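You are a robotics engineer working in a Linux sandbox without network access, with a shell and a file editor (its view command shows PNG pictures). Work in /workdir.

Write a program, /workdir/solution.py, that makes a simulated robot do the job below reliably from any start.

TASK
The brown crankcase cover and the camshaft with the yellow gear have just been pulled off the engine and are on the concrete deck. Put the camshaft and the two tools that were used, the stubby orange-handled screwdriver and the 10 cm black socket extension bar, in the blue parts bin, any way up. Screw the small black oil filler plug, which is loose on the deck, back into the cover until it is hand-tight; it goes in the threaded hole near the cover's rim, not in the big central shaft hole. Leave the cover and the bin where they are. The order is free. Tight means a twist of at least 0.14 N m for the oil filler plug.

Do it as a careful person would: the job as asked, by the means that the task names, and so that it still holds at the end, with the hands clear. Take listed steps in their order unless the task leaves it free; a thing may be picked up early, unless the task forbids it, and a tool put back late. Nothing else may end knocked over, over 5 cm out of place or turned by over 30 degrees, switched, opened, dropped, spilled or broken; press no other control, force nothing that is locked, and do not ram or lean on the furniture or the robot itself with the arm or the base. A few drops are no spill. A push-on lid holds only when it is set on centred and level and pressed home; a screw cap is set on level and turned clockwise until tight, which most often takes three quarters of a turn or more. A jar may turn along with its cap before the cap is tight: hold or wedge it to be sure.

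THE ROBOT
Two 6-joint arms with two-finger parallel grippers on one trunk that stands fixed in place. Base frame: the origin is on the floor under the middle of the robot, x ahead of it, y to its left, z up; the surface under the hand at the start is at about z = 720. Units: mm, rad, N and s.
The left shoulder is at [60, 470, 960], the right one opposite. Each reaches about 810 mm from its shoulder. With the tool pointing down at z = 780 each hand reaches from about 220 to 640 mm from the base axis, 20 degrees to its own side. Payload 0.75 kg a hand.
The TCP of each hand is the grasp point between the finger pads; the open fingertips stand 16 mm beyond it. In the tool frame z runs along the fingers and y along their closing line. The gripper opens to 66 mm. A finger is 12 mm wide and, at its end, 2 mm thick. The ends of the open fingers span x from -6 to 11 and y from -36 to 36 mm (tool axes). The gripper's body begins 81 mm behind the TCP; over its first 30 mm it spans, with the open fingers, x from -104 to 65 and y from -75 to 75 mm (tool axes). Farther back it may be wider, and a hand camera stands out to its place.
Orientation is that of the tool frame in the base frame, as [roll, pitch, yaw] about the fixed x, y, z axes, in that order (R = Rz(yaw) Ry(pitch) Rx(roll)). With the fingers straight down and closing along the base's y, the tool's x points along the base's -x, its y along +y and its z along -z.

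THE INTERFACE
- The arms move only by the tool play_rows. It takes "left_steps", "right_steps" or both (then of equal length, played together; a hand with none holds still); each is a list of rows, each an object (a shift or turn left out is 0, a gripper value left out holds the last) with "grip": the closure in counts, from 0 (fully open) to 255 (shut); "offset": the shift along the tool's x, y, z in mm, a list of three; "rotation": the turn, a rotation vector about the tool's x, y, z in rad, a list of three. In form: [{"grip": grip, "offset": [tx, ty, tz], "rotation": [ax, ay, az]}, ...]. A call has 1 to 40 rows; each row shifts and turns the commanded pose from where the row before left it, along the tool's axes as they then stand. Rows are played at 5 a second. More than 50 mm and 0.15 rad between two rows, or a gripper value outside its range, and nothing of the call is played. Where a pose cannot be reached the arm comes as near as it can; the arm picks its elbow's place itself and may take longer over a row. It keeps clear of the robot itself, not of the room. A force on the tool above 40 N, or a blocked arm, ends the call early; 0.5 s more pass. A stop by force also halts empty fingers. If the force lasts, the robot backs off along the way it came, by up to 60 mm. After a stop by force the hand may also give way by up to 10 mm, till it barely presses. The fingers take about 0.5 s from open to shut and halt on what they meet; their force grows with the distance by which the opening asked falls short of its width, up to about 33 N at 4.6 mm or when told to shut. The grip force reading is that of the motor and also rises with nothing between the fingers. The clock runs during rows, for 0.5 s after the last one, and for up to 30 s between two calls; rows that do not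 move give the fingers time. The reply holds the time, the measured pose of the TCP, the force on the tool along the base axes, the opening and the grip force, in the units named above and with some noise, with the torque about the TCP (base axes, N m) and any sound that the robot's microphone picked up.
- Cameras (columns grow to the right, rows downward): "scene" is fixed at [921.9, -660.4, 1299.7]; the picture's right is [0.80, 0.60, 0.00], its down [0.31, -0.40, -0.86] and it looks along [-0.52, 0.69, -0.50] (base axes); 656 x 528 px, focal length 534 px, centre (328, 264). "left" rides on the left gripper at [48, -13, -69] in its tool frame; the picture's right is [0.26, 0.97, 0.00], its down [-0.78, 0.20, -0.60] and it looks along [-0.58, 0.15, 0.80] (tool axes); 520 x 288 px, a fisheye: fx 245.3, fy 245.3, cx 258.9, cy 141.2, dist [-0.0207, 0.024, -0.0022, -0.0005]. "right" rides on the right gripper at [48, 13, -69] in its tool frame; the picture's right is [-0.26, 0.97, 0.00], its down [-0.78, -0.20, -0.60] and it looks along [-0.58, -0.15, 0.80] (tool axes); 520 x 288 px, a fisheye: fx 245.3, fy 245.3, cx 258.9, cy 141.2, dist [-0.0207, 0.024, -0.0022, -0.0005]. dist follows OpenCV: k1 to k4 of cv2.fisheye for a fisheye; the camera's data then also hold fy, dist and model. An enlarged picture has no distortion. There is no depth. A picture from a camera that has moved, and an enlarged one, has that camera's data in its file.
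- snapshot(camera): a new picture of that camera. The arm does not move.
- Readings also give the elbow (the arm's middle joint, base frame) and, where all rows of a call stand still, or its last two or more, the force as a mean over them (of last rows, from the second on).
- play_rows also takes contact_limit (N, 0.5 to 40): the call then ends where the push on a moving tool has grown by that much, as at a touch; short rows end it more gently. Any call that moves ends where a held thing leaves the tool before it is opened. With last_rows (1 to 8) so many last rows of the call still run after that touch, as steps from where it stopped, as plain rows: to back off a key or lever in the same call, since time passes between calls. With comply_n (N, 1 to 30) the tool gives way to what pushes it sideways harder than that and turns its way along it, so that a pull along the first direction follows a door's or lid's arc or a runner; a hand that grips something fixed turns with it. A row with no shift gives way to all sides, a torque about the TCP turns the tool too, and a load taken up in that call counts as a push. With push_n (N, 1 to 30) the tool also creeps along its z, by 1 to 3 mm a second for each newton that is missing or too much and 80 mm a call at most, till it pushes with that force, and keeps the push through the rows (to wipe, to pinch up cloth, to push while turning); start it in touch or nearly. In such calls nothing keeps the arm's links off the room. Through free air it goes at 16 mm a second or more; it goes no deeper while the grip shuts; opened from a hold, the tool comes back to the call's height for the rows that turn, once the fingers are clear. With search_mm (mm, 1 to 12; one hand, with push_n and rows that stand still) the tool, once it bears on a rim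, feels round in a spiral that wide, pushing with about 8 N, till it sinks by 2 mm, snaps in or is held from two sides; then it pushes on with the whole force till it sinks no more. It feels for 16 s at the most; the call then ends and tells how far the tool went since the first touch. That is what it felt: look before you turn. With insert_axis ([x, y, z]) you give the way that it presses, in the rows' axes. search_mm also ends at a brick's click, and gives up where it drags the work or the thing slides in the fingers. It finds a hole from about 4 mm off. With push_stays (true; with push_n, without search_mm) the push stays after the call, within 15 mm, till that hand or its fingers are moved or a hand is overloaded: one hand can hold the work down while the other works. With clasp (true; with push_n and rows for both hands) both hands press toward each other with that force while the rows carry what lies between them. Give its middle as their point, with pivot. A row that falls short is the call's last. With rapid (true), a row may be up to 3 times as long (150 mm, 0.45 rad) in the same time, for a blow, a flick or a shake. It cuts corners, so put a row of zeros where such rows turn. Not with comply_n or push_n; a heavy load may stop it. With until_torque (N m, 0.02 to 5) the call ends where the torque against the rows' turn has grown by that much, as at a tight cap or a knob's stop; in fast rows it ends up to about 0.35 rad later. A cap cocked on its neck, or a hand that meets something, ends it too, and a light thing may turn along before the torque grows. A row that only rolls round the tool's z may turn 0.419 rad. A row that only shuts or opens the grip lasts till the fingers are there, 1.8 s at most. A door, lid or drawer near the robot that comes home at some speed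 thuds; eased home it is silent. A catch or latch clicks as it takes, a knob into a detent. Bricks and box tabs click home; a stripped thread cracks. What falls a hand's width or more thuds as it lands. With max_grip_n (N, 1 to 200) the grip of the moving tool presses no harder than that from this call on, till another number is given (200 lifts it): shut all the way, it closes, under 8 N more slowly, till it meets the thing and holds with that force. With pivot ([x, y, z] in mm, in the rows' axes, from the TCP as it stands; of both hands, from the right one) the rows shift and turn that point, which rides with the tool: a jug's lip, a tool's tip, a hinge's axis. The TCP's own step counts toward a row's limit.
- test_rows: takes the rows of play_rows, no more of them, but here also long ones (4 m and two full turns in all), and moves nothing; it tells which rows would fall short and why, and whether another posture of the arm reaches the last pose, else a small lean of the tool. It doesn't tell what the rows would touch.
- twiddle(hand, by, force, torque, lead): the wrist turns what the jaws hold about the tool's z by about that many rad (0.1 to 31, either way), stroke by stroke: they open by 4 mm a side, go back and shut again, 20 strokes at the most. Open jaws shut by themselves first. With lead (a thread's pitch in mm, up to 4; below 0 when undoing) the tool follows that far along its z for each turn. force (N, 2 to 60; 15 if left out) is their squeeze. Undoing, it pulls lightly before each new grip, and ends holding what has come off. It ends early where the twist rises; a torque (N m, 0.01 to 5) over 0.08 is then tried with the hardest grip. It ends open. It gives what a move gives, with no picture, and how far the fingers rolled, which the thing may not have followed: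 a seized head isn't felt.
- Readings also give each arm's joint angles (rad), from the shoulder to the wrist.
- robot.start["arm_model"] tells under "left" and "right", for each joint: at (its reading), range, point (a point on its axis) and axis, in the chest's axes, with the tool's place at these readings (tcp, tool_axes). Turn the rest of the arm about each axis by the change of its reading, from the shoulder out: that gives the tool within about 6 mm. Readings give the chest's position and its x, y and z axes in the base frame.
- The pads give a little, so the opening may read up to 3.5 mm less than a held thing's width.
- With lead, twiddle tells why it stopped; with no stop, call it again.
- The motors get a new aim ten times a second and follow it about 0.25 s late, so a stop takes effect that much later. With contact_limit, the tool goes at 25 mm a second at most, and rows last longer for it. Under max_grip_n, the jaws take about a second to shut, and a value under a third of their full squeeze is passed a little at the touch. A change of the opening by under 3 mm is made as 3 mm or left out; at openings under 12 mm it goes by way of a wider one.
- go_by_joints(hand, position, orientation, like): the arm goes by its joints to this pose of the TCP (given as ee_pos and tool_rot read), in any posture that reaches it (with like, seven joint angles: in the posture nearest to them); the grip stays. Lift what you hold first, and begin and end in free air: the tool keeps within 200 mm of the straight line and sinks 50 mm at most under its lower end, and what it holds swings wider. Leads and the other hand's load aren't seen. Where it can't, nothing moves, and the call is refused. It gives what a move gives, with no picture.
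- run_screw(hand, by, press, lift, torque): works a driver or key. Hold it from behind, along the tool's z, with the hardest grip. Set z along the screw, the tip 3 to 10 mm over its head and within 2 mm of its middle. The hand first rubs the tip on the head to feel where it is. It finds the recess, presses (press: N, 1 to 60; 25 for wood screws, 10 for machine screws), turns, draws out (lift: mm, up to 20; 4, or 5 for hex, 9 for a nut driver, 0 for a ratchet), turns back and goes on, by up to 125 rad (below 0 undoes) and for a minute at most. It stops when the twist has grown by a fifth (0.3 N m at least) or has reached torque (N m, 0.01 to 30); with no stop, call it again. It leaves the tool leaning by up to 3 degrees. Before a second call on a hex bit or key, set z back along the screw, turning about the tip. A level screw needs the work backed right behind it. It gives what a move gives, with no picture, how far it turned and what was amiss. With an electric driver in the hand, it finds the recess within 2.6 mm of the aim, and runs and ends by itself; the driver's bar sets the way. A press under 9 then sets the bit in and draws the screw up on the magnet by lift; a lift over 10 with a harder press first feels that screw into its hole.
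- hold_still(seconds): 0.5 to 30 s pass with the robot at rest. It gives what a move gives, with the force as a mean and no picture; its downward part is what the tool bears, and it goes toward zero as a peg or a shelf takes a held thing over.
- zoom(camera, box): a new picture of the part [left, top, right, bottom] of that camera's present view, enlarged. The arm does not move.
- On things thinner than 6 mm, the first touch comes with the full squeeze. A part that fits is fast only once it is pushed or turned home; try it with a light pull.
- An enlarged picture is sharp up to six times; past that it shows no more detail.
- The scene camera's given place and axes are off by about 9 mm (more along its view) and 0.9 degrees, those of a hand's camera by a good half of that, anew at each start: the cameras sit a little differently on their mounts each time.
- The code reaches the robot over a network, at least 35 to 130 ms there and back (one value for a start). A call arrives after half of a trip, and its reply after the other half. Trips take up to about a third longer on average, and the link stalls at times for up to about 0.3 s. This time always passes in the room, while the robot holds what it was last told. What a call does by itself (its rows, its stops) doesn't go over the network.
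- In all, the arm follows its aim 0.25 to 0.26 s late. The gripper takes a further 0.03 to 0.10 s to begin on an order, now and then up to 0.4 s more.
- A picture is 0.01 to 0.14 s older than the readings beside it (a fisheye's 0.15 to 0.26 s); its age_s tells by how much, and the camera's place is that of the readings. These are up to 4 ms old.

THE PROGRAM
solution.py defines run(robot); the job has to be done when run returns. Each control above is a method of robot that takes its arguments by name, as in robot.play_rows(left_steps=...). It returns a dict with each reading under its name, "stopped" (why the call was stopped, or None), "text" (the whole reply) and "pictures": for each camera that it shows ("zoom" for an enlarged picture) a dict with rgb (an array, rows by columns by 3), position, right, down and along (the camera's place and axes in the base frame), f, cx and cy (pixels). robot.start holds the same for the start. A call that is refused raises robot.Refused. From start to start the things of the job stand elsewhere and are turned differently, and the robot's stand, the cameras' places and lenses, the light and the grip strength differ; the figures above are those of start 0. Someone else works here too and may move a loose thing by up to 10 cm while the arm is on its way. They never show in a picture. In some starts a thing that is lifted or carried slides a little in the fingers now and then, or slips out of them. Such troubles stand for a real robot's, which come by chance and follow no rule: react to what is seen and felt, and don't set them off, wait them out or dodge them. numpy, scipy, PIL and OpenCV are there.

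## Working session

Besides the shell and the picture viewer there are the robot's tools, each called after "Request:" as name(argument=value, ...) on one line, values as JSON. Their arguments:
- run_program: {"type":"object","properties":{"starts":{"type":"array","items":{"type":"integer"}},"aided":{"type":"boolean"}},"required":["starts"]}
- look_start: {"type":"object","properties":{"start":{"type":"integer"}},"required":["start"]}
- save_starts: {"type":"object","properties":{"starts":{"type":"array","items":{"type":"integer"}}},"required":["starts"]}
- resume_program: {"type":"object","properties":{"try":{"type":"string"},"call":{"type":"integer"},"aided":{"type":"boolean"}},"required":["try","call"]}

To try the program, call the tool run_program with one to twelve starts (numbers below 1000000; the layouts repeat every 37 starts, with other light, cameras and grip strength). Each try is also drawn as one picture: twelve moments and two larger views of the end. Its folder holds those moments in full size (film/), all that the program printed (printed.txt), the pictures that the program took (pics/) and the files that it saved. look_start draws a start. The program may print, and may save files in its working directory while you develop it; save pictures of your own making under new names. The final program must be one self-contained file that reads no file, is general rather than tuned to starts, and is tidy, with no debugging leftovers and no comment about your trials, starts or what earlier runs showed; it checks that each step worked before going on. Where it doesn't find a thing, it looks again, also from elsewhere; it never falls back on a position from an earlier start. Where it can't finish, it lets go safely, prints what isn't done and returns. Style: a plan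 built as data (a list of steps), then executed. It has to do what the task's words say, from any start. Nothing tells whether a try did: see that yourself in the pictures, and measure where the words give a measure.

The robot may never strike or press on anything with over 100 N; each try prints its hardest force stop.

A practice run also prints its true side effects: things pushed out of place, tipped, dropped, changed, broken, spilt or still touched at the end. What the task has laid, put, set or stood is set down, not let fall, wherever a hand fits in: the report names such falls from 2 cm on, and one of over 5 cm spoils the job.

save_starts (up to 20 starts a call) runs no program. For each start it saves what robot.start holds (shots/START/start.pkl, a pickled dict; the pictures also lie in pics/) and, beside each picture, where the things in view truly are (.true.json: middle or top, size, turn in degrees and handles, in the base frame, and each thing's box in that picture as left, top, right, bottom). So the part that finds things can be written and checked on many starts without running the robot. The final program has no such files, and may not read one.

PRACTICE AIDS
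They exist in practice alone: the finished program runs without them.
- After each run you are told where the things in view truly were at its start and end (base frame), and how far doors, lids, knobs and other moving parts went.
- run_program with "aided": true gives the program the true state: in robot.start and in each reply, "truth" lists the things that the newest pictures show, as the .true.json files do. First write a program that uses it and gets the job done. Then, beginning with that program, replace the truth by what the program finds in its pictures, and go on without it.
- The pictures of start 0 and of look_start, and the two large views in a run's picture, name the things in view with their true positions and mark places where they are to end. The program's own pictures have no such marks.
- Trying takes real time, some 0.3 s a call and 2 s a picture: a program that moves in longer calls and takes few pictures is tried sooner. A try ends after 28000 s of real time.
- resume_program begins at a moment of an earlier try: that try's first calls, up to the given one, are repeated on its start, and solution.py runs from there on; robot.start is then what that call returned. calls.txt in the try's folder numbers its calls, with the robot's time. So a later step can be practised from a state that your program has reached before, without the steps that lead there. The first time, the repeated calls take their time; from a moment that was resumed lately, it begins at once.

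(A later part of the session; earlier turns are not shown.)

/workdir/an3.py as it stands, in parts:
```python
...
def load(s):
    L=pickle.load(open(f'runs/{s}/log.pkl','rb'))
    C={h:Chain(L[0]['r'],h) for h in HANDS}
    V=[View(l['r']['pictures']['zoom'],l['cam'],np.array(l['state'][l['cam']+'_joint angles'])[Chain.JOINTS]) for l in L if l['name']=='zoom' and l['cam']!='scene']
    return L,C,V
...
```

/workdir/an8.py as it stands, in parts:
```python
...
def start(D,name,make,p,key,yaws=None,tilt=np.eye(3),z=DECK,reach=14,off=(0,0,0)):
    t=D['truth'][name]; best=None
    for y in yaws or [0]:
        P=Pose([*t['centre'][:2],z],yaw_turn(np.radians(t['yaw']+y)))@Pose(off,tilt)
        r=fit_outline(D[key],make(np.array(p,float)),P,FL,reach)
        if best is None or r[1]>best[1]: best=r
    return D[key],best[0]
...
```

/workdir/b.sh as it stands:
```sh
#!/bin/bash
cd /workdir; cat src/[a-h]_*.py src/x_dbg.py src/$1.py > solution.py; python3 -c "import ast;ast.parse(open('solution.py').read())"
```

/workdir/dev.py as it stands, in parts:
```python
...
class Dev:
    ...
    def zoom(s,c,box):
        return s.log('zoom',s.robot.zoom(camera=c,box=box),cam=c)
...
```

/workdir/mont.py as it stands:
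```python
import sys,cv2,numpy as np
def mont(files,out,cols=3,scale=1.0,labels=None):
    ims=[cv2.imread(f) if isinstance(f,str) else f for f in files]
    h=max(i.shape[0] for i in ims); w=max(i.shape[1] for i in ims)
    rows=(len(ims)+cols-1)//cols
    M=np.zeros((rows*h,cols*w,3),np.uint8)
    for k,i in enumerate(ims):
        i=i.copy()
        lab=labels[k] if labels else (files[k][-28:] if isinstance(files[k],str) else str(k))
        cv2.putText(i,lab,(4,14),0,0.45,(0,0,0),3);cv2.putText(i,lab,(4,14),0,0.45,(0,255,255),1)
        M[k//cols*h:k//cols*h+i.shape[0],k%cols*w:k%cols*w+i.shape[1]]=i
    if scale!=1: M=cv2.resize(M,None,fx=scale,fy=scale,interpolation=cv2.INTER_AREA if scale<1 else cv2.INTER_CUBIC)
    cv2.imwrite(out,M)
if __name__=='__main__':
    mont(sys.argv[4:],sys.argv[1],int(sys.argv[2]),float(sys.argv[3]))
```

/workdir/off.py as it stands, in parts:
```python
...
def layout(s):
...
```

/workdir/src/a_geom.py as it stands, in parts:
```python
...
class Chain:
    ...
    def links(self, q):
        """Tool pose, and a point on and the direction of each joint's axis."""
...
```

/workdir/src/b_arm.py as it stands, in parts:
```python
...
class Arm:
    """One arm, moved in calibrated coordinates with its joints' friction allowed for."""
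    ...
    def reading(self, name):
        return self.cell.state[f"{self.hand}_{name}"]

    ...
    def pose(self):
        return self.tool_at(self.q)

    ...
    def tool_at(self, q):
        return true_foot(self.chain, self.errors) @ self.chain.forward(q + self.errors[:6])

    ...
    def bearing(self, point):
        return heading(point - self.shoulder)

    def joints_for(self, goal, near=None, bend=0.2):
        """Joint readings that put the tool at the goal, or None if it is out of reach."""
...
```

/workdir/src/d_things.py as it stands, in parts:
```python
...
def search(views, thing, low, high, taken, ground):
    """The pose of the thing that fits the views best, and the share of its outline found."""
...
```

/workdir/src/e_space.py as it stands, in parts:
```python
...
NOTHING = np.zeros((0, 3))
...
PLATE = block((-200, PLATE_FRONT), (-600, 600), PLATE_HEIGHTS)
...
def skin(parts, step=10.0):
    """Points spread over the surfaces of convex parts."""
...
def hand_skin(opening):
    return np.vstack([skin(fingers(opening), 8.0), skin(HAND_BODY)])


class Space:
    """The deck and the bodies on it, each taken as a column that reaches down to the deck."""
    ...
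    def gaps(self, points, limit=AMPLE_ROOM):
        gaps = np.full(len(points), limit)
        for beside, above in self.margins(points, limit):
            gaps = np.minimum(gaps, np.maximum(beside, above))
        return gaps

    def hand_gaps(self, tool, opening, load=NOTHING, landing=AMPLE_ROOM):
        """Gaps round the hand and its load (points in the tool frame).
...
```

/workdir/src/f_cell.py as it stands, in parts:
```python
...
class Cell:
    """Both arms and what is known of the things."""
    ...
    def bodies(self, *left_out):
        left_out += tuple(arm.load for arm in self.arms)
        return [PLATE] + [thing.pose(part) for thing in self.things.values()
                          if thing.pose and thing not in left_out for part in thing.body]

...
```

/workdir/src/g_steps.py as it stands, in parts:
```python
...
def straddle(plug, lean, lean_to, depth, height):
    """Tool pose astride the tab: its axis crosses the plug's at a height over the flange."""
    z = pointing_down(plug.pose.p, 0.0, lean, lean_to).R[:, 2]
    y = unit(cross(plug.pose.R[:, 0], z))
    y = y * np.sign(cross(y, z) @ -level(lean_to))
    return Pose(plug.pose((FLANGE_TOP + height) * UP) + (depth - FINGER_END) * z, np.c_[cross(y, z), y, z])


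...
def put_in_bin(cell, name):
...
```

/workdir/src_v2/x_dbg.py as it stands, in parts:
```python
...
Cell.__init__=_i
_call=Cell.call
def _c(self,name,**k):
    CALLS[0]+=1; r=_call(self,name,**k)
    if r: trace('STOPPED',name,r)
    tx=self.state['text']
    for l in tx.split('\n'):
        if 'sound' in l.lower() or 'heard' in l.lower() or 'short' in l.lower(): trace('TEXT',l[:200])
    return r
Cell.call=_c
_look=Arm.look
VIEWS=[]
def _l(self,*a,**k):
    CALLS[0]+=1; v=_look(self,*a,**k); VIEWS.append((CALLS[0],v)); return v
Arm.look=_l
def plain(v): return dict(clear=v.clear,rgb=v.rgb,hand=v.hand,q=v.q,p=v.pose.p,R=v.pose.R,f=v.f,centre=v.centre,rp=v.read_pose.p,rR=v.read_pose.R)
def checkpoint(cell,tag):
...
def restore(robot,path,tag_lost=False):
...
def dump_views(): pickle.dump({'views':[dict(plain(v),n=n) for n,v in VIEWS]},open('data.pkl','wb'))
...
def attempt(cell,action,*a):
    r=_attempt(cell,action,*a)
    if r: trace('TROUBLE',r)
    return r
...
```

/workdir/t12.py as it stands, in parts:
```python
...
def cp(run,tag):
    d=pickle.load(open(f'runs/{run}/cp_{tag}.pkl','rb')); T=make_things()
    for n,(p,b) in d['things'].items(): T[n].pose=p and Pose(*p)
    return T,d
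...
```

```bash
cd /workdir && for s in 1 6 31 0; do echo == $s; sed -n '/STEP set the filler/,$p' runs/023_start$s/log.txt | sed 's/the commanded pose is now.*//; s/(the readings.*//' | awk '/  spin/{l=$0; n++; next} {if(n){print n" spins, last:",l; n=0} print}' | grep -v 'STEP' | cut -c1-160 | head -22; done
```

```text
== 1
[177 322s] engaged [-0.3 -0.1  1.3] lean 0.0
13 spins, last: [191 342s]   spin 2.9 tw 0.05 w 6.1 [ 0.6  0.7 -1.1] | cra 449,-143,748 y179 t0 | oil 528,-103,785 y56 t0 
[202 360s] plug 0.92 height 0.7 yaw 56.0 [ 0.8  1.  44.9] | cra 449,-143,748 y179 t0 | oil 528,-103,784 y56 t0 
[210 373s] engaged [ 0.6 -0.5 -1.2] lean 0.0
6 spins, last: [217 383s]   spin 2.1 tw 0.09 w 6.2 [0.8 1.1 6.3] | cra 452,-139,752 y179 t2 | oil 529,-100,790 y-77 t2 
[228 401s] plug 0.92 height 0.2 yaw 103.0 [ 1.5  4.2 44.4] | cra 451,-139,748 y179 t0 | oil 529,-99,784 y-77 t0 
[232 408s] engaged [ 0.1  0.5 -0.2] lean 24.0
[235 412s]   tighten 3.0 [ 0.1 -0.3 -2.8] T -0.0 M [-0.04, 0.4, 0.18] w 5.9 | cra 451,-139,748 y179 t0 | oil 530,-99,784 y-80 t0 
[237 415s]   tighten 6.0 [-0.2 -0.4 -5.9] T 0.0 M [0.22, 0.4, 0.17] w 5.9 | cra 451,-139,748 y179 t0 | oil 530,-99,784 y-83 t0 
[239 417s]   tighten 9.0 [-0.1 -0.3 -8.9] T 0.07 M [-0.19, 0.34, 0.23] w 5.9 | cra 451,-139,748 y179 t0 | oil 530,-99,784 y-86 t0 
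[241 420s]   tighten 12.0 [  0.   -0.2 -11.8] T 0.08 M [-0.24, 0.29, 0.21] w 5.9 | cra 451,-139,748 y179 t0 | oil 530,-99,784 y-89 t0 
[243 422s]   tighten 15.0 [ -0.1  -0.3 -14.9] T 0.01 M [0.26, 0.41, 0.2] w 5.9 | cra 451,-139,748 y179 t0 | oil 530,-99,784 y-92 t0 
[245 425s]   tighten 18.0 [ -0.2  -0.3 -17.9] T 0.01 M [0.26, 0.37, 0.19] w 5.9 | cra 451,-139,748 y179 t0 | oil 530,-99,784 y-95 t0 
[247 427s]   tighten 21.0 [  0.1  -0.6 -21. ] T -0.04 M [-0.16, 0.42, 0.14] w 5.9 | cra 451,-139,748 y179 t0 | oil 530,-99,784 y-98 t0 
[258 447s] plug 0.94 height 0.2 yaw 81.0 [ 0.4 -0.  44.4] | cra 451,-139,748 y179 t0 | oil 530,-99,784 y-98 t0 
[266 461s] engaged [0.7 0.4 0.5] lean 1.0
9 spins, last: [276 475s]   spin 2.8 tw 0.09 w 6.1 [ 0.6 -0.7  2.4] | cra 454,-136,750 y179 t1 | oil 532,-96,786 y60 t1 
[287 493s] plug 0.91 height -0.9 yaw 61.0 [ 2.4  2.6 43.3] | cra 454,-136,748 y179 t0 | oil 532,-96,782 y60 t0 
[292 502s] engaged [-0.5  0.3 -1. ] lean 2.0
5 spins, last: [298 511s]   spin 1.6 tw 0.4 w 16.8 [ 0.  -0.8 -0.9] | cra 454,-134,748 y178 t0 | oil 533,-96,782 y-13 t0 
[309 530s] plug 0.9 height -1.5 yaw -14.0 [ 1.   0.7 42.7] | cra 454,-134,748 y178 t0 | oil 533,-96,782 y-13 t0 
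[314 543s] engaged [ 0.4 -0.5 -0.3] lean 24.0
== 6
[190 354s] engaged [-0.1 -0.2 -0.3] lean 26.0
3 spins, last: [194 360s]   spin -1.8 tw 0.1 w 6.5 [ 4.4 -5.9  1.4] | cra 539,-1,748 y118 t0 | oil 609,-54,792 y-28 t25 
[205 379s] plug 0.59 height 4.7 yaw 36.0 [-3.4  1.  48.9] | cra 538,-1,748 y118 t0 | oil 608,-58,789 y-29 t29 
[213 390s] engaged [ 6.6 -5.7  7.9] lean 39.0
[216 394s]   tighten 3.0 [ 0.3 -0.  -3.6] T -0.04 M [0.29, -0.28, 0.04] w 8.2 | cra 538,-1,748 y118 t0 | oil 614,-57,789 y34 t28 
[218 396s]   tighten 6.0 [ 0.5 -0.  -6.1] T -0.09 M [0.25, -0.11, 0.04] w 8.2 | cra 538,-1,748 y118 t0 | oil 614,-57,789 y32 t28 
[220 399s]   tighten 9.0 [ 0.6 -0.1 -9. ] T -0.02 M [-0.25, 0.33, -0.08] w 7.1 | cra 538,-1,748 y118 t0 | oil 612,-55,788 y28 t17 
[222 401s]   tighten 12.0 [  0.8  -0.2 -11.8] T -0.14 M [0.12, 0.09, -0.02] w 6.7 | cra 538,-1,748 y118 t0 | oil 612,-54,787 y26 t14 
[224 404s]   tighten 15.0 [  0.9  -0.1 -14.6] T 0.06 M [0.26, -0.33, 0.16] w 6.7 | cra 538,-1,748 y118 t0 | oil 611,-54,787 y24 t13 
[226 406s]   tighten 18.0 [  0.9   0.  -17.8] T 0.0 M [0.33, -0.28, 0.19] w 6.5 | cra 538,-1,748 y118 t0 | oil 611,-54,787 y20 t13 
[228 409s]   tighten 21.0 [  1.   -0.1 -20.7] T -0.08 M [0.39, -0.11, 0.21] w 6.5 | cra 538,-1,748 y118 t0 | oil 611,-54,787 y17 t12 
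[239 425s] plug 0.9 height 2.4 yaw -164.0 [ 2.   5.1 46.6] | cra 538,-1,748 y118 t0 | oil 611,-51,786 y17 t0 
[243 431s] engaged [-0.2  0.2 -0.8] lean 27.0
14 spins, last: [258 455s]   spin 2.8 tw -0.04 w 8.6 [ 0.1 -0.3 -3.7] | cra 538,-2,748 y117 t0 | oil 611,-52,784 y62 t0 
[269 473s] plug 0.9 height 0.9 yaw 60.0 [-0.2 -0.9 45.1] | cra 538,-2,748 y117 t0 | oil 611,-52,784 y62 t0 
[273 482s] engaged [ 0.5 -0.2 -0.4] lean 27.0
8 spins, last: [282 496s]   spin 2.7 tw 0.07 w 8.8 [ 0.4 -1.  -4.9] | cra 539,-2,748 y118 t0 | oil 611,-52,783 y-115 t0 
[293 514s] plug 0.95 height -0.3 yaw 64.0 [ 0.9  0.5 43.9] | cra 539,-1,748 y118 t0 | oil 611,-52,783 y-115 t0 
[300 526s] engaged [ 0.5 -0.1  0.4] lean 27.0
5 spins, last: [306 535s]   spin 1.4 tw 0.14 w 12.4 [ 1.8 -5.1 -4.6] | cra 539,-2,748 y117 t0 | oil 611,-52,783 y136 t0 
[317 551s] plug 0.89 height -1.4 yaw 135.0 [ 0.1 -0.6 42.8] | cra 539,-2,748 y117 t0 | oil 611,-52,783 y136 t0 
[325 562s] engaged [ 0.5 -0.8  0.1] lean 30.0
== 31
[183 352s] engaged [ 0.3 -0.   0.2] lean 33.0
15 spins, last: [199 377s]   spin 2.9 tw -0.06 w 7.4 [0.6 2.6 2.8] | cra 561,-75,748 y-129 t0 | oil 578,11,784 y60 t0 
[210 396s] plug 0.98 height -0.2 yaw 60.0 [ 0.7  2.  44. ] | cra 561,-75,748 y-129 t0 | oil 578,11,784 y60 t0 
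[221 413s] engaged [ 0.2  0.9 -1.4] lean 34.0
8 spins, last: [230 427s]   spin 2.8 tw 0.0 w 8.7 [ 0.2  0.3 -3.2] | cra 560,-75,748 y-129 t0 | oil 577,11,783 y-114 t0 
[241 446s] plug 0.97 height -0.8 yaw 66.0 [-0.9  0.  43.4] | cra 560,-75,748 y-129 t0 | oil 577,11,783 y-114 t0 
[244 454s] engaged [-0.1  0.1  1.2] lean 34.0
8 spins, last: [253 469s]   spin 2.7 tw 0.15 w 10.1 [ 0.3  1.6 -1.1] | cra 560,-75,748 y-129 t0 | oil 576,11,782 y75 t0 
[264 489s] plug 0.97 height -1.7 yaw 76.0 [-0.9  0.1 42.5] | cra 560,-75,748 y-129 t0 | oil 576,11,782 y75 t0 
[268 497s] engaged [ 0.6  0.4 -0. ] lean 34.0
3 spins, last: [272 504s]   spin 0.5 tw 0.49 w 15.0 [ 1.3 -1.9 -0.8] | cra 560,-76,748 y-129 t0 | oil 576,11,782 y49 t0 
[284 528s] plug 0.96 height -1.8 yaw 48.0 [-0.3 -0.2 42.4] | cra 559,-75,748 y-129 t0 | oil 576,11,782 y49 t0 
[292 541s] engaged [-0.5 -0.4 -1.1] lean 45.0
[295 545s]   tighten 3.0 [-0.4 -0.4 -2.9] T 0.19 M [0.06, 0.04, 0.26] w 6.1 | cra 556,-75,748 y-131 t0 | oil 576,10,782 y46 t0 
[297 548s]   tighten 6.0 [-0.5 -0.7 -5.7] T 0.27 M [0.34, -0.18, 0.41] w 6.1 | cra 554,-76,748 y-133 t0 | oil 577,9,782 y44 t0 
[299 550s]   tighten 9.0 [-0.8 -0.4 -8.4] T 0.26 M [0.4, -0.18, 0.46] w 6.5 | cra 551,-74,748 y-135 t0 | oil 578,10,782 y42 t0 
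[301 553s]   tighten 12.0 [ -1.  -1. -11.] T 0.38 M [0.35, -0.11, 0.6] w 6.7 | cra 549,-74,748 y-137 t0 | oil 577,9,782 y41 t0 
[313 578s] plug 0.96 height -1.8 yaw 42.0 [ 1.4 -1.6 42.4] | cra 549,-74,748 y-137 t0 | oil 577,9,782 y41 t0 
== 0
[250 461s] engaged [-0.2 -0.1 -1.1] lean 0.0
11 spins, last: [262 478s]   spin 2.8 tw 0.01 w 6.1 [0.5 0.  3.3] | cra 595,-159,748 y16 t0 | oil 532,-219,789 y49 t0 
[273 496s] plug 0.97 height 3.0 yaw 48.0 [ 0.7  0.3 47.2] | cra 595,-159,748 y16 t0 | oil 532,-219,786 y49 t0 
[281 509s] engaged [-1.6 -0.  -1.1] lean 0.0
8 spins, last: [290 521s]   spin 2.8 tw 0.08 w 6.1 [-0.   0.4 -1.1] | cra 595,-159,748 y16 t0 | oil 531,-219,785 y-130 t0 
[301 539s] plug 0.96 height 2.1 yaw 49.0 [-0.8  0.5 46.3] | cra 595,-159,748 y16 t0 | oil 531,-219,785 y-130 t0 
[305 547s] engaged [-0.4  0.6  0. ] lean 0.0
8 spins, last: [314 560s]   spin 2.8 tw 0.1 w 6.1 [-1.  -1.8 -1.2] | cra 595,-158,748 y15 t0 | oil 531,-219,784 y51 t0 
[325 578s] plug 0.95 height 1.1 yaw 51.0 [-0.1  0.4 45.3] | cra 595,-158,748 y15 t0 | oil 531,-219,784 y51 t0 
[332 589s] engaged [0.  0.3 0.3] lean 0.0
8 spins, last: [341 602s]   spin 2.8 tw 0.05 w 6.1 [-0.7 -1.3 -0.1] | cra 598,-156,748 y15 t0 | oil 533,-216,784 y-128 t0 
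[352 620s] plug 0.94 height 0.5 yaw 50.0 [ 2.4  2.8 44.7] | cra 598,-156,748 y15 t0 | oil 533,-216,783 y-128 t0 
[355 627s] engaged [-0.1 -0.2 -0.3] lean 0.0
8 spins, last: [364 640s]   spin 2.7 tw 0.25 w 6.3 [-1.2 -1.5 -1.1] | cra 597,-156,748 y15 t0 | oil 533,-216,782 y54 t0 
[375 658s] plug 0.93 height -0.6 yaw 54.0 [ 0.1  0.1 43.6] | cra 597,-156,748 y15 t0 | oil 533,-216,782 y55 t0 
[381 668s] engaged [-0.2  0.3 -0.6] lean 0.0
1 spins, last: [383 671s]   spin -0.1 tw 0.46 w 9.0 [-0.7  1.1 -0.1] | cra 597,-155,748 y14 t0 | oil 531,-214,782 y47 t0 
[394 688s] plug 0.96 height -0.7 yaw 45.0 [-2.5  2.4 43.5] | cra 596,-155,748 y14 t0 | oil 531,-213,782 y46 t0 
[398 697s] engaged [ 0.2 -0.1  0.2] lean 6.0
[401 700s]   tighten 3.0 [-0.3 -0.3 -1.4] T 0.4 M [-0.06, 0.4, 0.42] w 6.1 | cra 596,-155,748 y14 t0 | oil 531,-213,782 y46 t0 
[412 717s] plug 0.96 height -0.6 yaw 45.0 [-0.   0.1 43.6] | cra 596,-155,748 y14 t0 | oil 531,-213,782 y46 t0 
```

```bash
cd /workdir
cat > t14.py <<'EOF'
exec(open('t12.py').read())
def trace(*a): pass
def mkcell(run,tag):
    T,d=cp(run,tag)
    class R: start=d['start']
    c=Cell(R); c.things=T; c.deck=d['deck']
    for t in T.values(): t.lost=False
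    for a,x in zip(c.arms,d['arms']): a.errors=x['errors']
    return c
if __name__=='__main__':
  for s in (14,29,20,31,6,17):
    c=mkcell(f'023_start{s}',4); p=c.things['plug']; a=min(c.arms,key=lambda a:np.linalg.norm(a.shoulder-p.centre)); o=f'{s} {a.hand} {p.pose.p} foot {a.errors[6:9]} '
    for b in(.3,.45,.6):
        for lean in np.radians(range(70)):
            q=a.joints_for(straddle(p,lean,a.bearing(p.centre),8.5-7.5*lean,12+2*lean),bend=b)
            if q is not None: break
        o+=f'| {b}: {np.degrees(lean):.0f} q4={q[4]:.2f} '
    print(o)
EOF
python3 t14.py; python3 mont.py v/a.png 2 1.0 runs/023_start17/film/08_431s.png runs/023_start17/film/09_543s.png
```

```text
14 right [647.1 -37.2 768. ] foot [-0.4  0.9  0.3] | 0.3: 41 q4=0.59 | 0.45: 41 q4=0.59 | 0.6: 41 q4=0.59 
29 left [637.8  24.6 766.8] foot [-3.3 -2.8 -0.7] | 0.3: 42 q4=0.61 | 0.45: 42 q4=0.61 | 0.6: 42 q4=0.61 
20 right [607.8 -14.2 767.2] foot [-3.9  0.6 -0.1] | 0.3: 36 q4=0.73 | 0.45: 36 q4=0.73 | 0.6: 36 q4=0.73 
31 left [577.2  16.  767.4] foot [-4.9  1.5 -0.4] | 0.3: 28 q4=0.94 | 0.45: 28 q4=0.94 | 0.6: 29 q4=0.89 
6 right [612.2 -56.9 767.7] foot [3.3 0.2 0.2] | 0.3: 26 q4=0.95 | 0.45: 26 q4=0.95 | 0.6: 27 q4=0.90 
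17 right [ 253.8 -360.2  768.5] foot [ 0.2 -0.   0.5] | 0.3: 0 q4=0.53 | 0.45: 0 q4=0.53 | 0.6: 0 q4=0.53 
```

View /workdir/v/a.png

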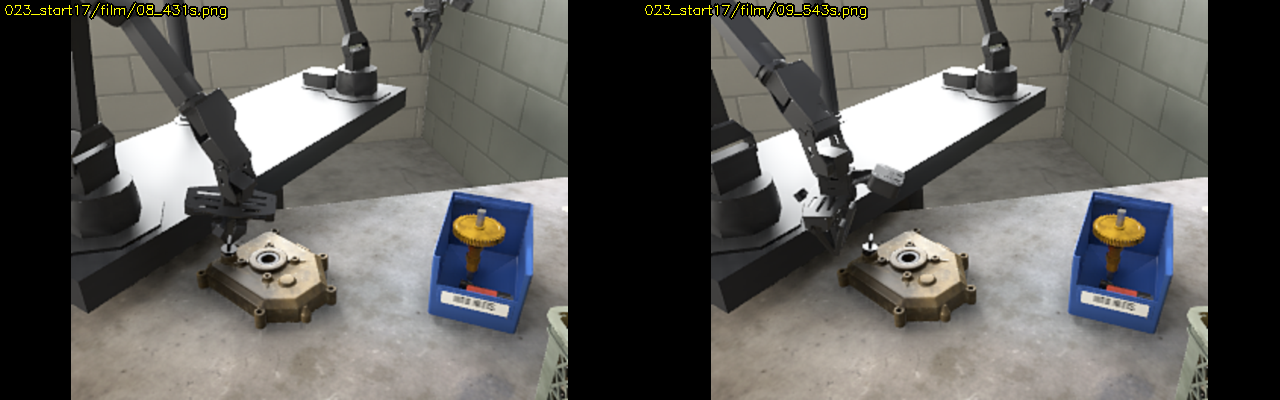

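```bash
cd /workdir && cat > t15.py <<'EOF'
exec(open('t14.py').read().split("if __name__")[0])
np.set_printoptions(precision=2)
c=mkcell('023_start20',4); a=c.arms[1]; print(a.chain.limits.T); print(a.chain.points, a.chain.zero)
for b in np.arange(0,1.6,.15):
    q=np.array([0,.8,b,0,.8,0]); _,P,_=a.chain.links(q); print(round(b,2),round(np.linalg.norm(P[4]-P[1]),1),end=' | ')
print()
p=c.things['plug']
for l in range(34,52,2):
    lean=np.radians(l); t=straddle(p,lean,a.bearing(p.centre),8.5-7.5*lean,12+2*lean); q=a.joints_for(t,bend=-1)
    print(l,q, round(np.linalg.norm(t.p-200*t.R[:,2]-a.shoulder)))
EOF
python3 t15.py
```

```text
[[-3.05 -1.82  0.03 -3.05 -1.83 -3.05]
 [ 3.05  1.22  3.11  3.05  2.2   3.05]]
[[  59.91 -470.11  912.  ]
 [  59.91 -470.11  960.1 ]
 [ 186.84 -284.94 1167.8 ]
 [ 297.58 -123.46 1208.9 ]
 [ 352.89  -42.77 1229.5 ]
 [ 351.79  -43.87 1124.7 ]] [0.97 0.63 0.74 0.   1.79 0.97]
0.0 603.0 | 0.15 605.7 | 0.3 605.1 | 0.45 601.0 | 0.6 593.6 | 0.75 582.8 | 0.9 568.7 | 1.05 551.5 | 1.2 531.1 | 1.35 507.8 | 1.5 481.6 | 
34 None 597
36 [ 0.68  1.14  0.64  0.08  0.73 -0.01] 591
38 [ 0.68  1.1   0.73  0.08  0.64 -0.01] 585
40 [ 0.68  1.08  0.8   0.08  0.56 -0.01] 579
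42 [ 0.68  1.05  0.86  0.08  0.49 -0.01] 573
44 [ 0.68  1.04  0.91  0.08  0.42 -0.01] 567
46 [ 0.68  1.02  0.96  0.08  0.35 -0.01] 562
48 [ 0.68  1.01  1.01  0.08  0.28 -0.02] 557
50 [ 0.68  1.    1.05  0.08  0.22 -0.02] 552
```

```bash
cd /workdir && cat > src/x_exp10.py <<'EOF'
def run(robot):
    cell=restore(robot,'/workdir/runs/023_start17/cp_3.pkl'); a=cell.arms[1]
    print(robot.start['text'][:900])
    print('pose',a.pose.p,a.pose.R, 'q',a.q.round(2).tolist())
    pts=a.pose(hand_skin(6)); g=Space([PLATE]).gaps(pts,60.); i=g.argmin(); print('plate gap',g[i],pts[i],hand_skin(6)[i])
    robot.zoom(camera='scene',box=[100,170,330,360])
EOF
./b.sh x_exp10
```

```text
(no output)
```

Request:
resume_program(try="023_start17", call=193, aided=true)

```text
start 17: the program ran to its end; ended at 387 s after 1 calls; force stops 1, the hardest at 40 N; side effects: oil plug is still touched; extension bar was let fall 3 cm into its place; picture: runs/024_start17/film.png
truly, at the start (base frame, mm): camshaft middle [375.0, 28.0, 793.0], turned 18.0 degrees; parts bin top [660.0, -133.0, 724.0], turned 12.0 degrees; stubby screwdriver middle [474.0, 150.0, 734.0], turned 27.0 degrees; parts bin middle [660.0, -133.0, 782.0], turned 12.0 degrees; extension bar middle [283.0, -76.0, 729.0], turned -47.0 degrees; crankcase cover middle [339.0, -337.0, 748.0], turned -8.0 degrees; oil filler plug middle [255.0, -523.0, 738.0], turned -45.0 degrees
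truly, at the end (base frame, mm): camshaft middle [645.0, -127.0, 797.0], turned 49.0 degrees; parts bin top [660.0, -133.0, 724.0], turned 12.0 degrees; stubby screwdriver middle [674.0, -185.0, 737.0], turned -168.0 degrees; parts bin middle [660.0, -133.0, 782.0], turned 12.0 degrees; extension bar middle [682.0, -160.0, 733.0], turned -30.0 degrees; crankcase cover middle [340.0, -336.0, 748.0], turned -9.0 degrees; oil filler plug middle [259.0, -365.0, 791.0], turned -53.0 degrees
time_s: 386.5
left_ee_pos: [294.9, 438.5, 1014.7]
left_tool_rot: [3.094, -0.014, 3.124]
left_ft_force: [0.5, 0.2, -0.5]
left_moment: [0.01, 0.02, -0.01]
left_grip_width: 38.4
left_grasp_force: 0.0
left_joint angles: [0.171, -0.377, 0.0, 2.105, -0.044, 1.436, 0.157]
left_elbow: [5.8, 479.0, 1261.0]
right_ee_pos: [264.2, -363.9, 812.2]
right_tool_rot: [3.005, 0.393, -1.002]
right_ft_force: [-4.8, 1.3, -1.4]
right_moment: [0.13, -0.5, -0.15]
right_grip_width: 5.9
right_grasp_force: 33.0
right_joint angles: [0.209, 0.168, 0.0, 2.393, 0.403, 0.899, -2.262]
right_elbow: [166.0, -446.9, 1246.0]
right joints allow a turn about the tool's z of: [5.236, -0.698]
chest position: [0.0, 0.1, 960.1]
chest axes: [[1.0, 0.0, -0.0001], [0.0, 1.0, 0.0], [0.0001, 0.0, 1.0]]
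stops so far: 1, the hardest at 40 N
stopped in row 5 (right hand): the force on the tool passed its limit at 40 N (the readings are fr
pose [ 258.9 -367.5  813.7] [[ 0.5 -0.8 -0.3]
 [-0.8 -0.6  0.2]
 [-0.4  0.1 -0.9]] q [0.21, 0.17, 2.39, 0.4, 0.9, -2.26]
plate gap 34.82003995227785 [ 212.8 -412.8  898.7] [-21.  76. -72.]
```

```bash
cd /workdir && ls runs/024_start17/pics | tail -3; tail -5 runs/024_start17/printed.txt | cut -c1-300; grep -n "stopped in" runs/024_start17/printed.txt | cut -c1-500
```

```text
227_zoom.json
227_zoom.png
stopped in row 5 (right hand): the force on the tool passed its limit at 40 N (the readings are fr
pose [ 258.9 -367.5  813.7] [[ 0.5 -0.8 -0.3]
 [-0.8 -0.6  0.2]
 [-0.4  0.1 -0.9]] q [0.21, 0.17, 2.39, 0.4, 0.9, -2.26]
plate gap 34.82003995227785 [ 212.8 -412.8  898.7] [-21.  76. -72.]
22:stopped in row 5 (right hand): the force on the tool passed its limit at 40 N (the readings are fr
```

View /workdir/runs/024_start17/pics/227_zoom.png

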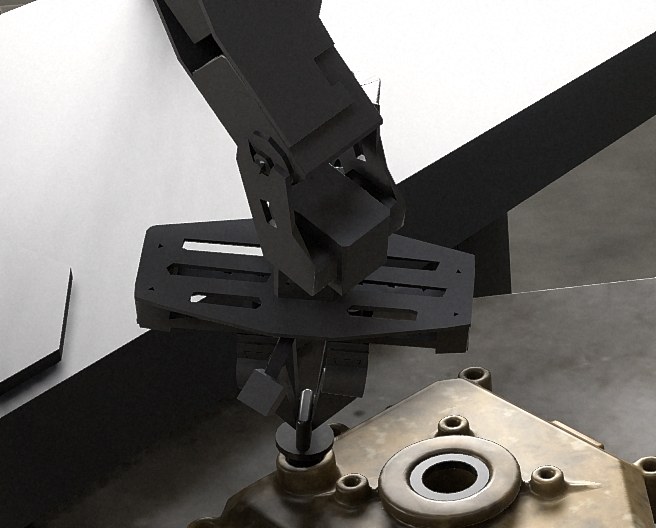

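```bash
cd /workdir && python3 - <<'EOF'
import re,glob,collections
D=collections.defaultdict(list)
for f in sorted(glob.glob('runs/023_start*/log.txt')):
    for l in open(f):
        m=re.search(r'\] (confirm|recognise|closer|held) (\w+) ([\d.]+)',l)
        if m: D[m[1],m[2],'bin' if 'ground 4' in l else ''].append(float(m[3]))
for k in sorted(D): print(k,sorted(D[k])[:12],len(D[k]))
EOF
for s in 6 20; do sed -n '/STEP put the screwd/,/STEP put the cams/p' runs/023_start$s/log.txt | cut -c1-150; done; grep -h "at place" runs/023_start*/log.txt | cut -c1-120 | awk 'NR%2'; for s in 1 6; do grep tighten runs/023_start$s/log.txt | tail -3 | cut -c1-170; done; sed -n '/STEP set the filler/,$p' runs/023_start6/log.txt | head -5 | cut -c1-150
```

```text
('closer', 'bar', '') [0.41] 1
('confirm', 'bar', '') [0.76, 0.77, 0.9, 0.95, 0.97, 0.98, 1.0, 1.0, 1.0] 9
('confirm', 'bin', '') [0.73, 0.76, 0.79, 0.8, 0.83, 0.86, 0.86, 0.87, 0.87, 0.9, 0.91, 0.91] 25
('confirm', 'camshaft', '') [0.03, 0.68, 0.82, 0.83, 0.84, 0.85, 0.88, 0.9, 0.9] 9
('confirm', 'cover', '') [0.64, 0.73, 0.79, 0.81, 0.82, 0.93, 0.95, 0.97, 0.99, 1.0, 1.0, 1.0] 27
('confirm', 'plug', '') [0.9, 0.98, 0.98, 0.99, 0.99, 0.99, 0.99, 1.0, 1.0] 9
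('confirm', 'screwdriver', '') [0.58, 0.65, 0.76, 0.77, 0.8, 0.81, 0.81, 0.84, 0.98] 9
('held', 'camshaft', '') [0.78, 0.79, 0.81, 0.82, 0.82, 0.84, 0.84, 0.86, 0.88, 0.89, 0.9, 0.9] 16
('held', 'plug', '') [0.58, 0.6, 0.64, 0.65, 0.82, 0.84, 0.86, 0.89, 0.89, 0.9, 0.92, 0.93] 27
('recognise', 'bar', '') [0.57, 0.89, 0.92, 0.92, 0.93, 0.93, 0.97, 0.97, 0.99, 0.99] 10
('recognise', 'bar', 'bin') [0.59, 0.81, 0.84, 0.87, 0.96, 0.97, 0.98, 0.99] 8
('recognise', 'bin', '') [0.87, 0.92, 0.95, 0.96, 0.97, 0.97, 0.97, 0.98] 8
('recognise', 'camshaft', '') [0.89, 0.92, 0.93, 0.94, 0.94, 0.96, 0.98, 0.98, 0.98] 9
('recognise', 'camshaft', 'bin') [0.5, 0.63, 0.75, 0.8, 0.81, 0.84, 0.93, 0.96] 8
('recognise', 'cover', '') [0.81, 0.81, 0.84, 0.9, 0.94, 0.94, 0.96, 0.97] 8
('recognise', 'plug', '') [0.94, 0.99, 0.99, 0.99, 0.99, 1.0, 1.0, 1.0, 1.0] 9
('recognise', 'screwdriver', '') [0.71, 0.77, 0.85, 0.89, 0.9, 0.9, 0.91, 0.93, 0.93] 9
('recognise', 'screwdriver', 'bin') [0.59, 0.63, 0.78, 0.81, 0.88, 0.96, 1.0, 1.0] 8
[101 186s] STEP put the screwdriver in the bin None
[106 204s] confirm camshaft 0.03 [-1.2 -2.3  0. ]
[106 204s] TROUBLE the camshaft is no longer where it was
[117 220s] recognise camshaft 0.89 [379.7 416.  751.2] ground 0.0
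[121 234s] confirm camshaft 0.68 [-1.8 -2.9  0.3]
[125 239s] at grasp left [ 0.6  0.  -0.1] lean 30.0
[131 256s] confirm bin 1.0 [-1.  -0.6  0.7]
[133 261s] at place [ 0.6 -1.3  0.4] spare 4 lean 4.0 foot, middle 0.0 48.0
[143 278s] recognise camshaft 0.5 [625.3 374.4 755. ] ground 4.0
[143 278s] STEP put the camshaft in the bin None
[101 184s] STEP put the screwdriver in the bin None
[105 198s] confirm camshaft 0.82 [ 1.6 -0.  -0.2]
[108 202s] at grasp left [-0.8 -0.6 -0.6] lean 18.0
[112 206s] held camshaft 0.82 slid 4.0 w 13.1 [ 47.7   0.2 129.2]
[115 216s] held camshaft 0.86 slid 6.8 w 12.9 [ 53.7   0.  126.1]
[116 216s] confirm bin 0.76 [-1.5 -0.9  0.5]
[119 221s] held camshaft 0.96 slid 0.7 w 12.9 [ 53.9  -0.3 125.6]
[120 221s] confirm bin 0.73 [ 0.4 -0.1  0.3]
[122 225s] at place [1.1 0.  0.3] spare 16 lean 22.0 foot, middle 0.0 74.0
[132 243s] recognise camshaft 0.63 [562.9 218.4 755.3] ground 4.0
[132 243s] STEP put the camshaft in the bin None
[60 98s] at place [1.8 3.1 1.4] spare 14 lean 16.0 foot, middle 0.0 7.0
[153 286s] at place [ 0.6 -1.9  0.3] spare 4 lean 38.0 foot, middle 0.0 46.0
[63 103s] at place [-2.3  1.  -5.5] spare 4 lean 11.0 foot, middle 16.0 42.0
[117 210s] at place [ 0.1 -0.6 -1.1] spare 16 lean 14.0 foot, middle 0.0 73.0
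[87 159s] at place [-0.   1.3 -1. ] spare 3 lean 12.0 foot, middle 1.0 30.0
[64 107s] at place [ 1.1  0.  -0.4] spare 3 lean 37.0 foot, middle 0.0 42.0
[120 258s] at place [-0.7 -1.1 -4. ] spare 3 lean 36.0 foot, middle 0.0 44.0
[61 100s] at place [ 0.5  0.8 -3.2] spare 6 lean 6.0 foot, middle -1.0 19.0
[122 225s] at place [1.1 0.  0.3] spare 16 lean 22.0 foot, middle 0.0 74.0
[88 153s] at place [-2.3  0.4 -5.4] spare 5 lean 7.0 foot, middle 0.0 29.0
[156 279s] at place [1.  0.8 0.8] spare 16 lean 24.0 foot, middle 0.0 18.0
[88 168s] at place [-0.  -1.8 -3.5] spare 4 lean 11.0 foot, middle 1.0 29.0
[61 104s] at place [ 0.6 -0.2 -3.1] spare 4 lean 14.0 foot, middle 0.0 15.0
[133 261s] at place [ 0.6 -1.3  0.4] spare 4 lean 4.0 foot, middle 0.0 48.0
[245 425s]   tighten 18.0 [ -0.2  -0.3 -17.9] T 0.01 M [0.26, 0.37, 0.19] w 5.9 | cra 451,-139,748 y179 t0 | oil 530,-99,784 y-95 t0 
[247 427s]   tighten 21.0 [  0.1  -0.6 -21. ] T -0.04 M [-0.16, 0.42, 0.14] w 5.9 | cra 451,-139,748 y179 t0 | oil 530,-99,784 y-98 t0 
[317 546s]   tighten 3.0 [-0.9  0.3 -1.7] T 0.45 M [0.3, -0.47, 0.64] w 6.2 | cra 454,-134,748 y178 t0 | oil 533,-96,782 y-13 t0 
[392 661s]   tighten 9.0 [-0.6 -0.4 -8.6] T 0.18 M [0.32, 0.1, 0.51] w 5.9 | cra 540,-2,748 y117 t0 | oil 612,-52,782 y19 t0 
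[394 664s]   tighten 12.0 [ -0.4  -0.1 -12. ] T 0.35 M [0.31, -0.24, 0.59] w 5.9 | cra 540,-2,748 y117 t0 | oil 612,-52,782 y16 t0 
[396 666s]   tighten 15.0 [ -1.1  -0.3 -14.4] T 0.53 M [0.26, -0.11, 0.76] w 6.3 | cra 540,-2,748 y117 t0 | oil 612,-53,782 y16 t0 
[187 349s] STEP set the filler plug in its hole None
[190 354s] engaged [-0.1 -0.2 -0.3] lean 26.0
[192 357s]   spin -2.6 tw 0.17 w 7.3 [ 0.6 -0.7 -0.1] | cra 541,-5,748 y116 t0 | oil 612,-56,787 y8 t8 
[193 358s]   spin -2.2 tw 0.19 w 8.4 [ 3.  -2.1  0.5] | cra 540,-4,748 y116 t0 | oil 611,-56,788 y-16 t9 
[194 360s]   spin -1.8 tw 0.1 w 6.5 [ 4.4 -5.9  1.4] | cra 539,-1,748 y118 t0 | oil 609,-54,792 y-28 t25 
```

```bash
cd /workdir && python3 - <<'EOF'
exec(open('off.py').read().split("lean=lambda")[0])
o=[]
for s in range(37):
    A,T=layout(s); p=T['cover'].pose.p
    o.append((round(min(np.linalg.norm((p-a.shoulder)[:2]) for a in A.values())),s,int(p[0]),int(p[1])))
print(sorted(o))
EOF
```

```text
[(225, 17, 258, -364), (391, 8, 333, -190), (419, 34, 384, -204), (451, 32, 373, -145), (505, 25, 439, -136), (510, 12, 472, -170), (518, 35, 516, -225), (534, 0, 530, -215), (535, 30, 466, -122), (538, 27, 490, -147), (543, 4, 364, -21), (544, 26, 516, -175), (560, 9, 471, -90), (569, 2, 500, -109), (575, 36, 524, -130), (578, 21, 495, -90), (588, 1, 524, -109), (589, 7, 458, -36), (598, 33, 484, -48), (601, 19, 558, -133), (604, 13, 490, -46), (606, 15, 466, -21), (609, 3, 528, -81), (617, 5, 489, -26), (638, 18, 509, 17), (642, 24, 544, -49), (663, 16, 595, 79), (666, 11, 600, -79), (671, 22, 547, -9), (678, 28, 610, -74), (682, 10, 572, -20), (687, 23, 660, -136), (689, 6, 610, -54), (699, 31, 579, 2), (715, 20, 605, -8), (723, 29, 632, 28), (732, 14, 650, -37)]
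```

```bash
cd /workdir && ls runs/023_start6/film; sed -n '7,/STEP put the screwd/p' runs/023_start6/log.txt | cut -c1-130; python3 mont.py v/a.png 3 0.8 $(ls runs/023_start6/film/*.png | sed -n '2,4p')
```

```text
00_0s.png
01_22s.png
02_73s.png
03_104s.png
04_136s.png
05_179s.png
06_242s.png
07_304s.png
08_383s.png
09_473s.png
10_585s.png
11_690s.png
[45 40s] STEP survey the deck None
[50 80s] confirm bar 1.0 [-0.5 -0.6 -0. ]
[53 85s] at grasp left [0.3 0.4 0.6] lean 10.0
[59 99s] confirm bin 1.0 [ 0.1  0.2 -0.2]
[61 104s] at place [ 0.6 -0.2 -3.1] spare 4 lean 14.0 foot, middle 0.0 15.0
[71 120s] recognise bar 0.96 [633.7 353.2 730. ] ground 4.0
[71 120s] STEP put the extension bar in the bin None
[75 137s] confirm screwdriver 0.58 [ 0.1  1.2 -0. ]
[82 145s] at grasp left [-0.6  0.5 -0.2] lean 30.0
[88 162s] confirm bin 0.95 [0.  0.  0.5]
[91 167s] at place [ 1.5  0.4 -1.2] spare 7 lean 14.0 foot, middle 0.0 29.0
[101 186s] recognise screwdriver 0.88 [613.5 384.8 737.5] ground 4.0
[101 186s] STEP put the screwdriver in the bin None
```

View /workdir/v/a.png

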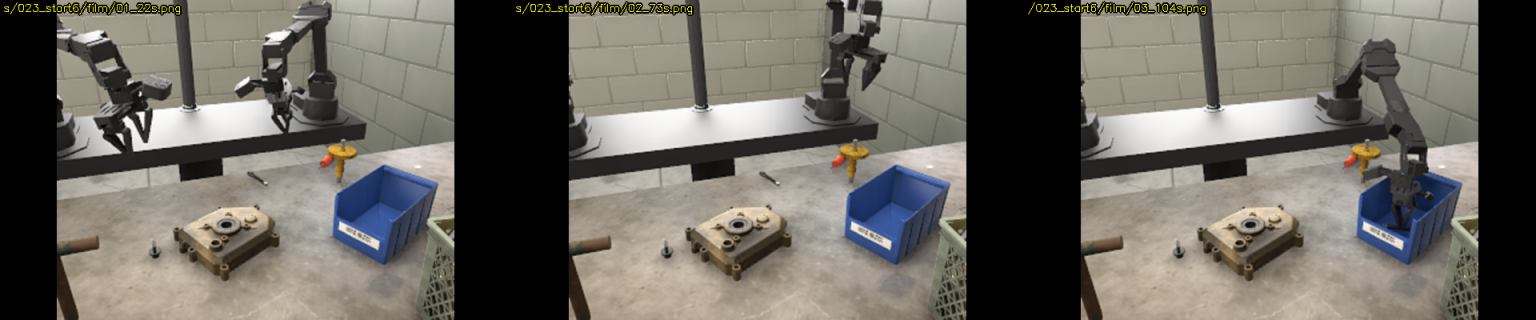

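```bash
cd /workdir && cat > ed.py <<'EOF'
def sub(f,a,b,n=1):
    f='src/'+f+'.py'; s=open(f).read(); assert s.count(a)>=1,(f,a); assert n!=1 or s.count(a)==1,(f,a,s.count(a)); open(f,'w').write(s.replace(a,b))
def between(f,a,b,new):
    f='src/'+f+'.py'; s=open(f).read(); i=s.index(a); j=s.index(b,i) if b else len(s); open(f,'w').write(s[:i]+new+s[j:])
EOF
python3 - <<'EOF'
from ed import *
sub('x_dbg','''    tx=self.state['text']
''','''    tx=self.state['text']
    for a in self.arms:
        F=np.linalg.norm(a.reading('ft_force'))
        if F>28: trace('FORCE',a.hand,round(F),a.reading('ft_force'),'q2 %.2f'%a.q[2],where())
    held=[KEY[a.load.name] for a in self.arms if a.load]
    for t in self.state.get('truth',[]):
        if 'centre' in t:
            n=t['name']; c=np.array(t['centre'],float)
            if n in LAST and n not in held and np.linalg.norm(c-LAST[n])>5: trace('MOVED',n,LAST[n],c,'t',t.get('tilt'),where()); LAST[n]=c
            if n not in LAST or n in held: LAST[n]=c
''')
sub('x_dbg','_call=Cell.call\n','''_call=Cell.call
LAST={}; KEY=dict(bar='extension bar',screwdriver='stubby screwdriver',camshaft='camshaft',plug='oil filler plug')
def where(): return '>'.join(f.name for f in traceback.extract_stack()[:-2] if f.name not in('_c','run','attempt','<module>','play','lead','_ld'))[-60:]
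_lead=Arm.lead
def _ld(self,path,free=True):
    names=[f.name for f in traceback.extract_stack()]
    if free and 'engage' not in names and 'enter_hole' not in names:
        out=[t for t in self.cell.things.values() if t.pose and 'pick' in names and 'travel' not in names and np.linalg.norm(t.centre-self.pose.p)<130 and t.lying and t is min(self.cell.things.values(),key=lambda u:np.linalg.norm((u.centre-self.tool_at(path[-1]).p)[:2]) if u.pose and u.lying else 1e9)]
        sp=Space(self.cell.bodies(*out)); load=self.held(skin(self.load.body)) if self.load else NOTHING
        g=[sp.hand_gaps(self.tool_at(q),self.opening,load).min() for q in path]
        if min(g)<3.5: trace('TIGHT',np.array(g),where())
    return _lead(self,path,free)
Arm.lead=_ld
''')
sub('x_dbg',"if r: trace('STOPPED',name,r)","if r: trace('STOPPED',r.split(';')[0].split('(the read')[0],where())")
sub('x_dbg',"if r: trace('TROUBLE',r)","if r: trace('TROUBLE',str(r)[:70])")
EOF
cat > src/x_exp10.py <<'EOF'
def run(robot):
    cell=restore(robot,'/workdir/runs/023_start6/cp_1.pkl')
    for k in range(1): put_in_bin(cell,'screwdriver')
    dump_views()
EOF
./b.sh x_exp10; sed -n '72,92p' runs/023_start6/calls.txt | tr '\n' ';'; python3 mont.py v/a.png 2 0.9 $(ls runs/023_start6/film/*.png | sed -n '5,6p')
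```

```text
72 128.7 s play_rows;73 135.9 s play_rows;74 137.0 s hold_still;75 137.1 s zoom;76 137.9 s play_rows;77 139.3 s play_rows;78 140.3 s play_rows;79 141.9 s play_rows;80 142.8 s play_rows;81 143.8 s play_rows;82 144.8 s play_rows;83 145.8 s play_rows;84 147.3 s play_rows;85 148.4 s hold_still;86 160.5 s play_rows;87 161.6 s hold_still;88 161.7 s zoom;89 164.3 s play_rows;90 165.3 s play_rows;91 167.3 s play_rows;92 168.4 s play_rows;
```

Request:
resume_program(try="023_start6", call=71, aided=true)

```text
start 6: the program ran to its end; ended at 186 s after 31 calls; force stops 0; side effects: none; picture: runs/025_start6/film.png
truly, at the start (base frame, mm): camshaft middle [363.0, 396.0, 793.0], turned 123.0 degrees; parts bin top [625.0, 372.0, 724.0], turned 26.0 degrees; stubby screwdriver middle [245.0, 407.0, 734.0], turned -50.0 degrees; parts bin middle [625.0, 372.0, 782.0], turned 26.0 degrees; extension bar middle [272.0, 147.0, 729.0], turned -17.0 degrees; crankcase cover middle [542.0, -5.0, 748.0], turned 117.0 degrees; oil filler plug middle [550.0, -190.0, 738.0], turned 0.0 degrees
truly, at the end (base frame, mm): camshaft middle [380.0, 415.0, 751.0], turned 122.0 degrees; parts bin top [625.0, 372.0, 724.0], turned 26.0 degrees; stubby screwdriver middle [617.0, 389.0, 737.0], turned -146.0 degrees; parts bin middle [625.0, 372.0, 782.0], turned 26.0 degrees; extension bar middle [635.0, 357.0, 733.0], turned -172.0 degrees; crankcase cover middle [542.0, -5.0, 748.0], turned 117.0 degrees; parts bag middle [876.0, 361.0, 813.0], turned -98.0 degrees; parts bag middle [892.0, 480.0, 814.0], turned -98.0 degrees; parts bag middle [949.0, 382.0, 949.0], turned -93.0 degrees; parts bag middle [970.0, 404.0, 932.0], turned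 -89.0 degrees; parts box middle [970.0, 402.0, 893.0], turned -93.0 degrees; parts bag middle [967.0, 464.0, 949.0], turned -93.0 degrees; parts box middle [970.0, 402.0, 835.0], turned -94.0 degrees; parts bag middle [909.0, 599.0, 814.0], turned -98.0 degrees; parts bag middle [970.0, 538.0, 966.0], turned -68.0 degrees; parts bag middle [1012.0, 372.0, 961.0], turned -161.0 degrees
```

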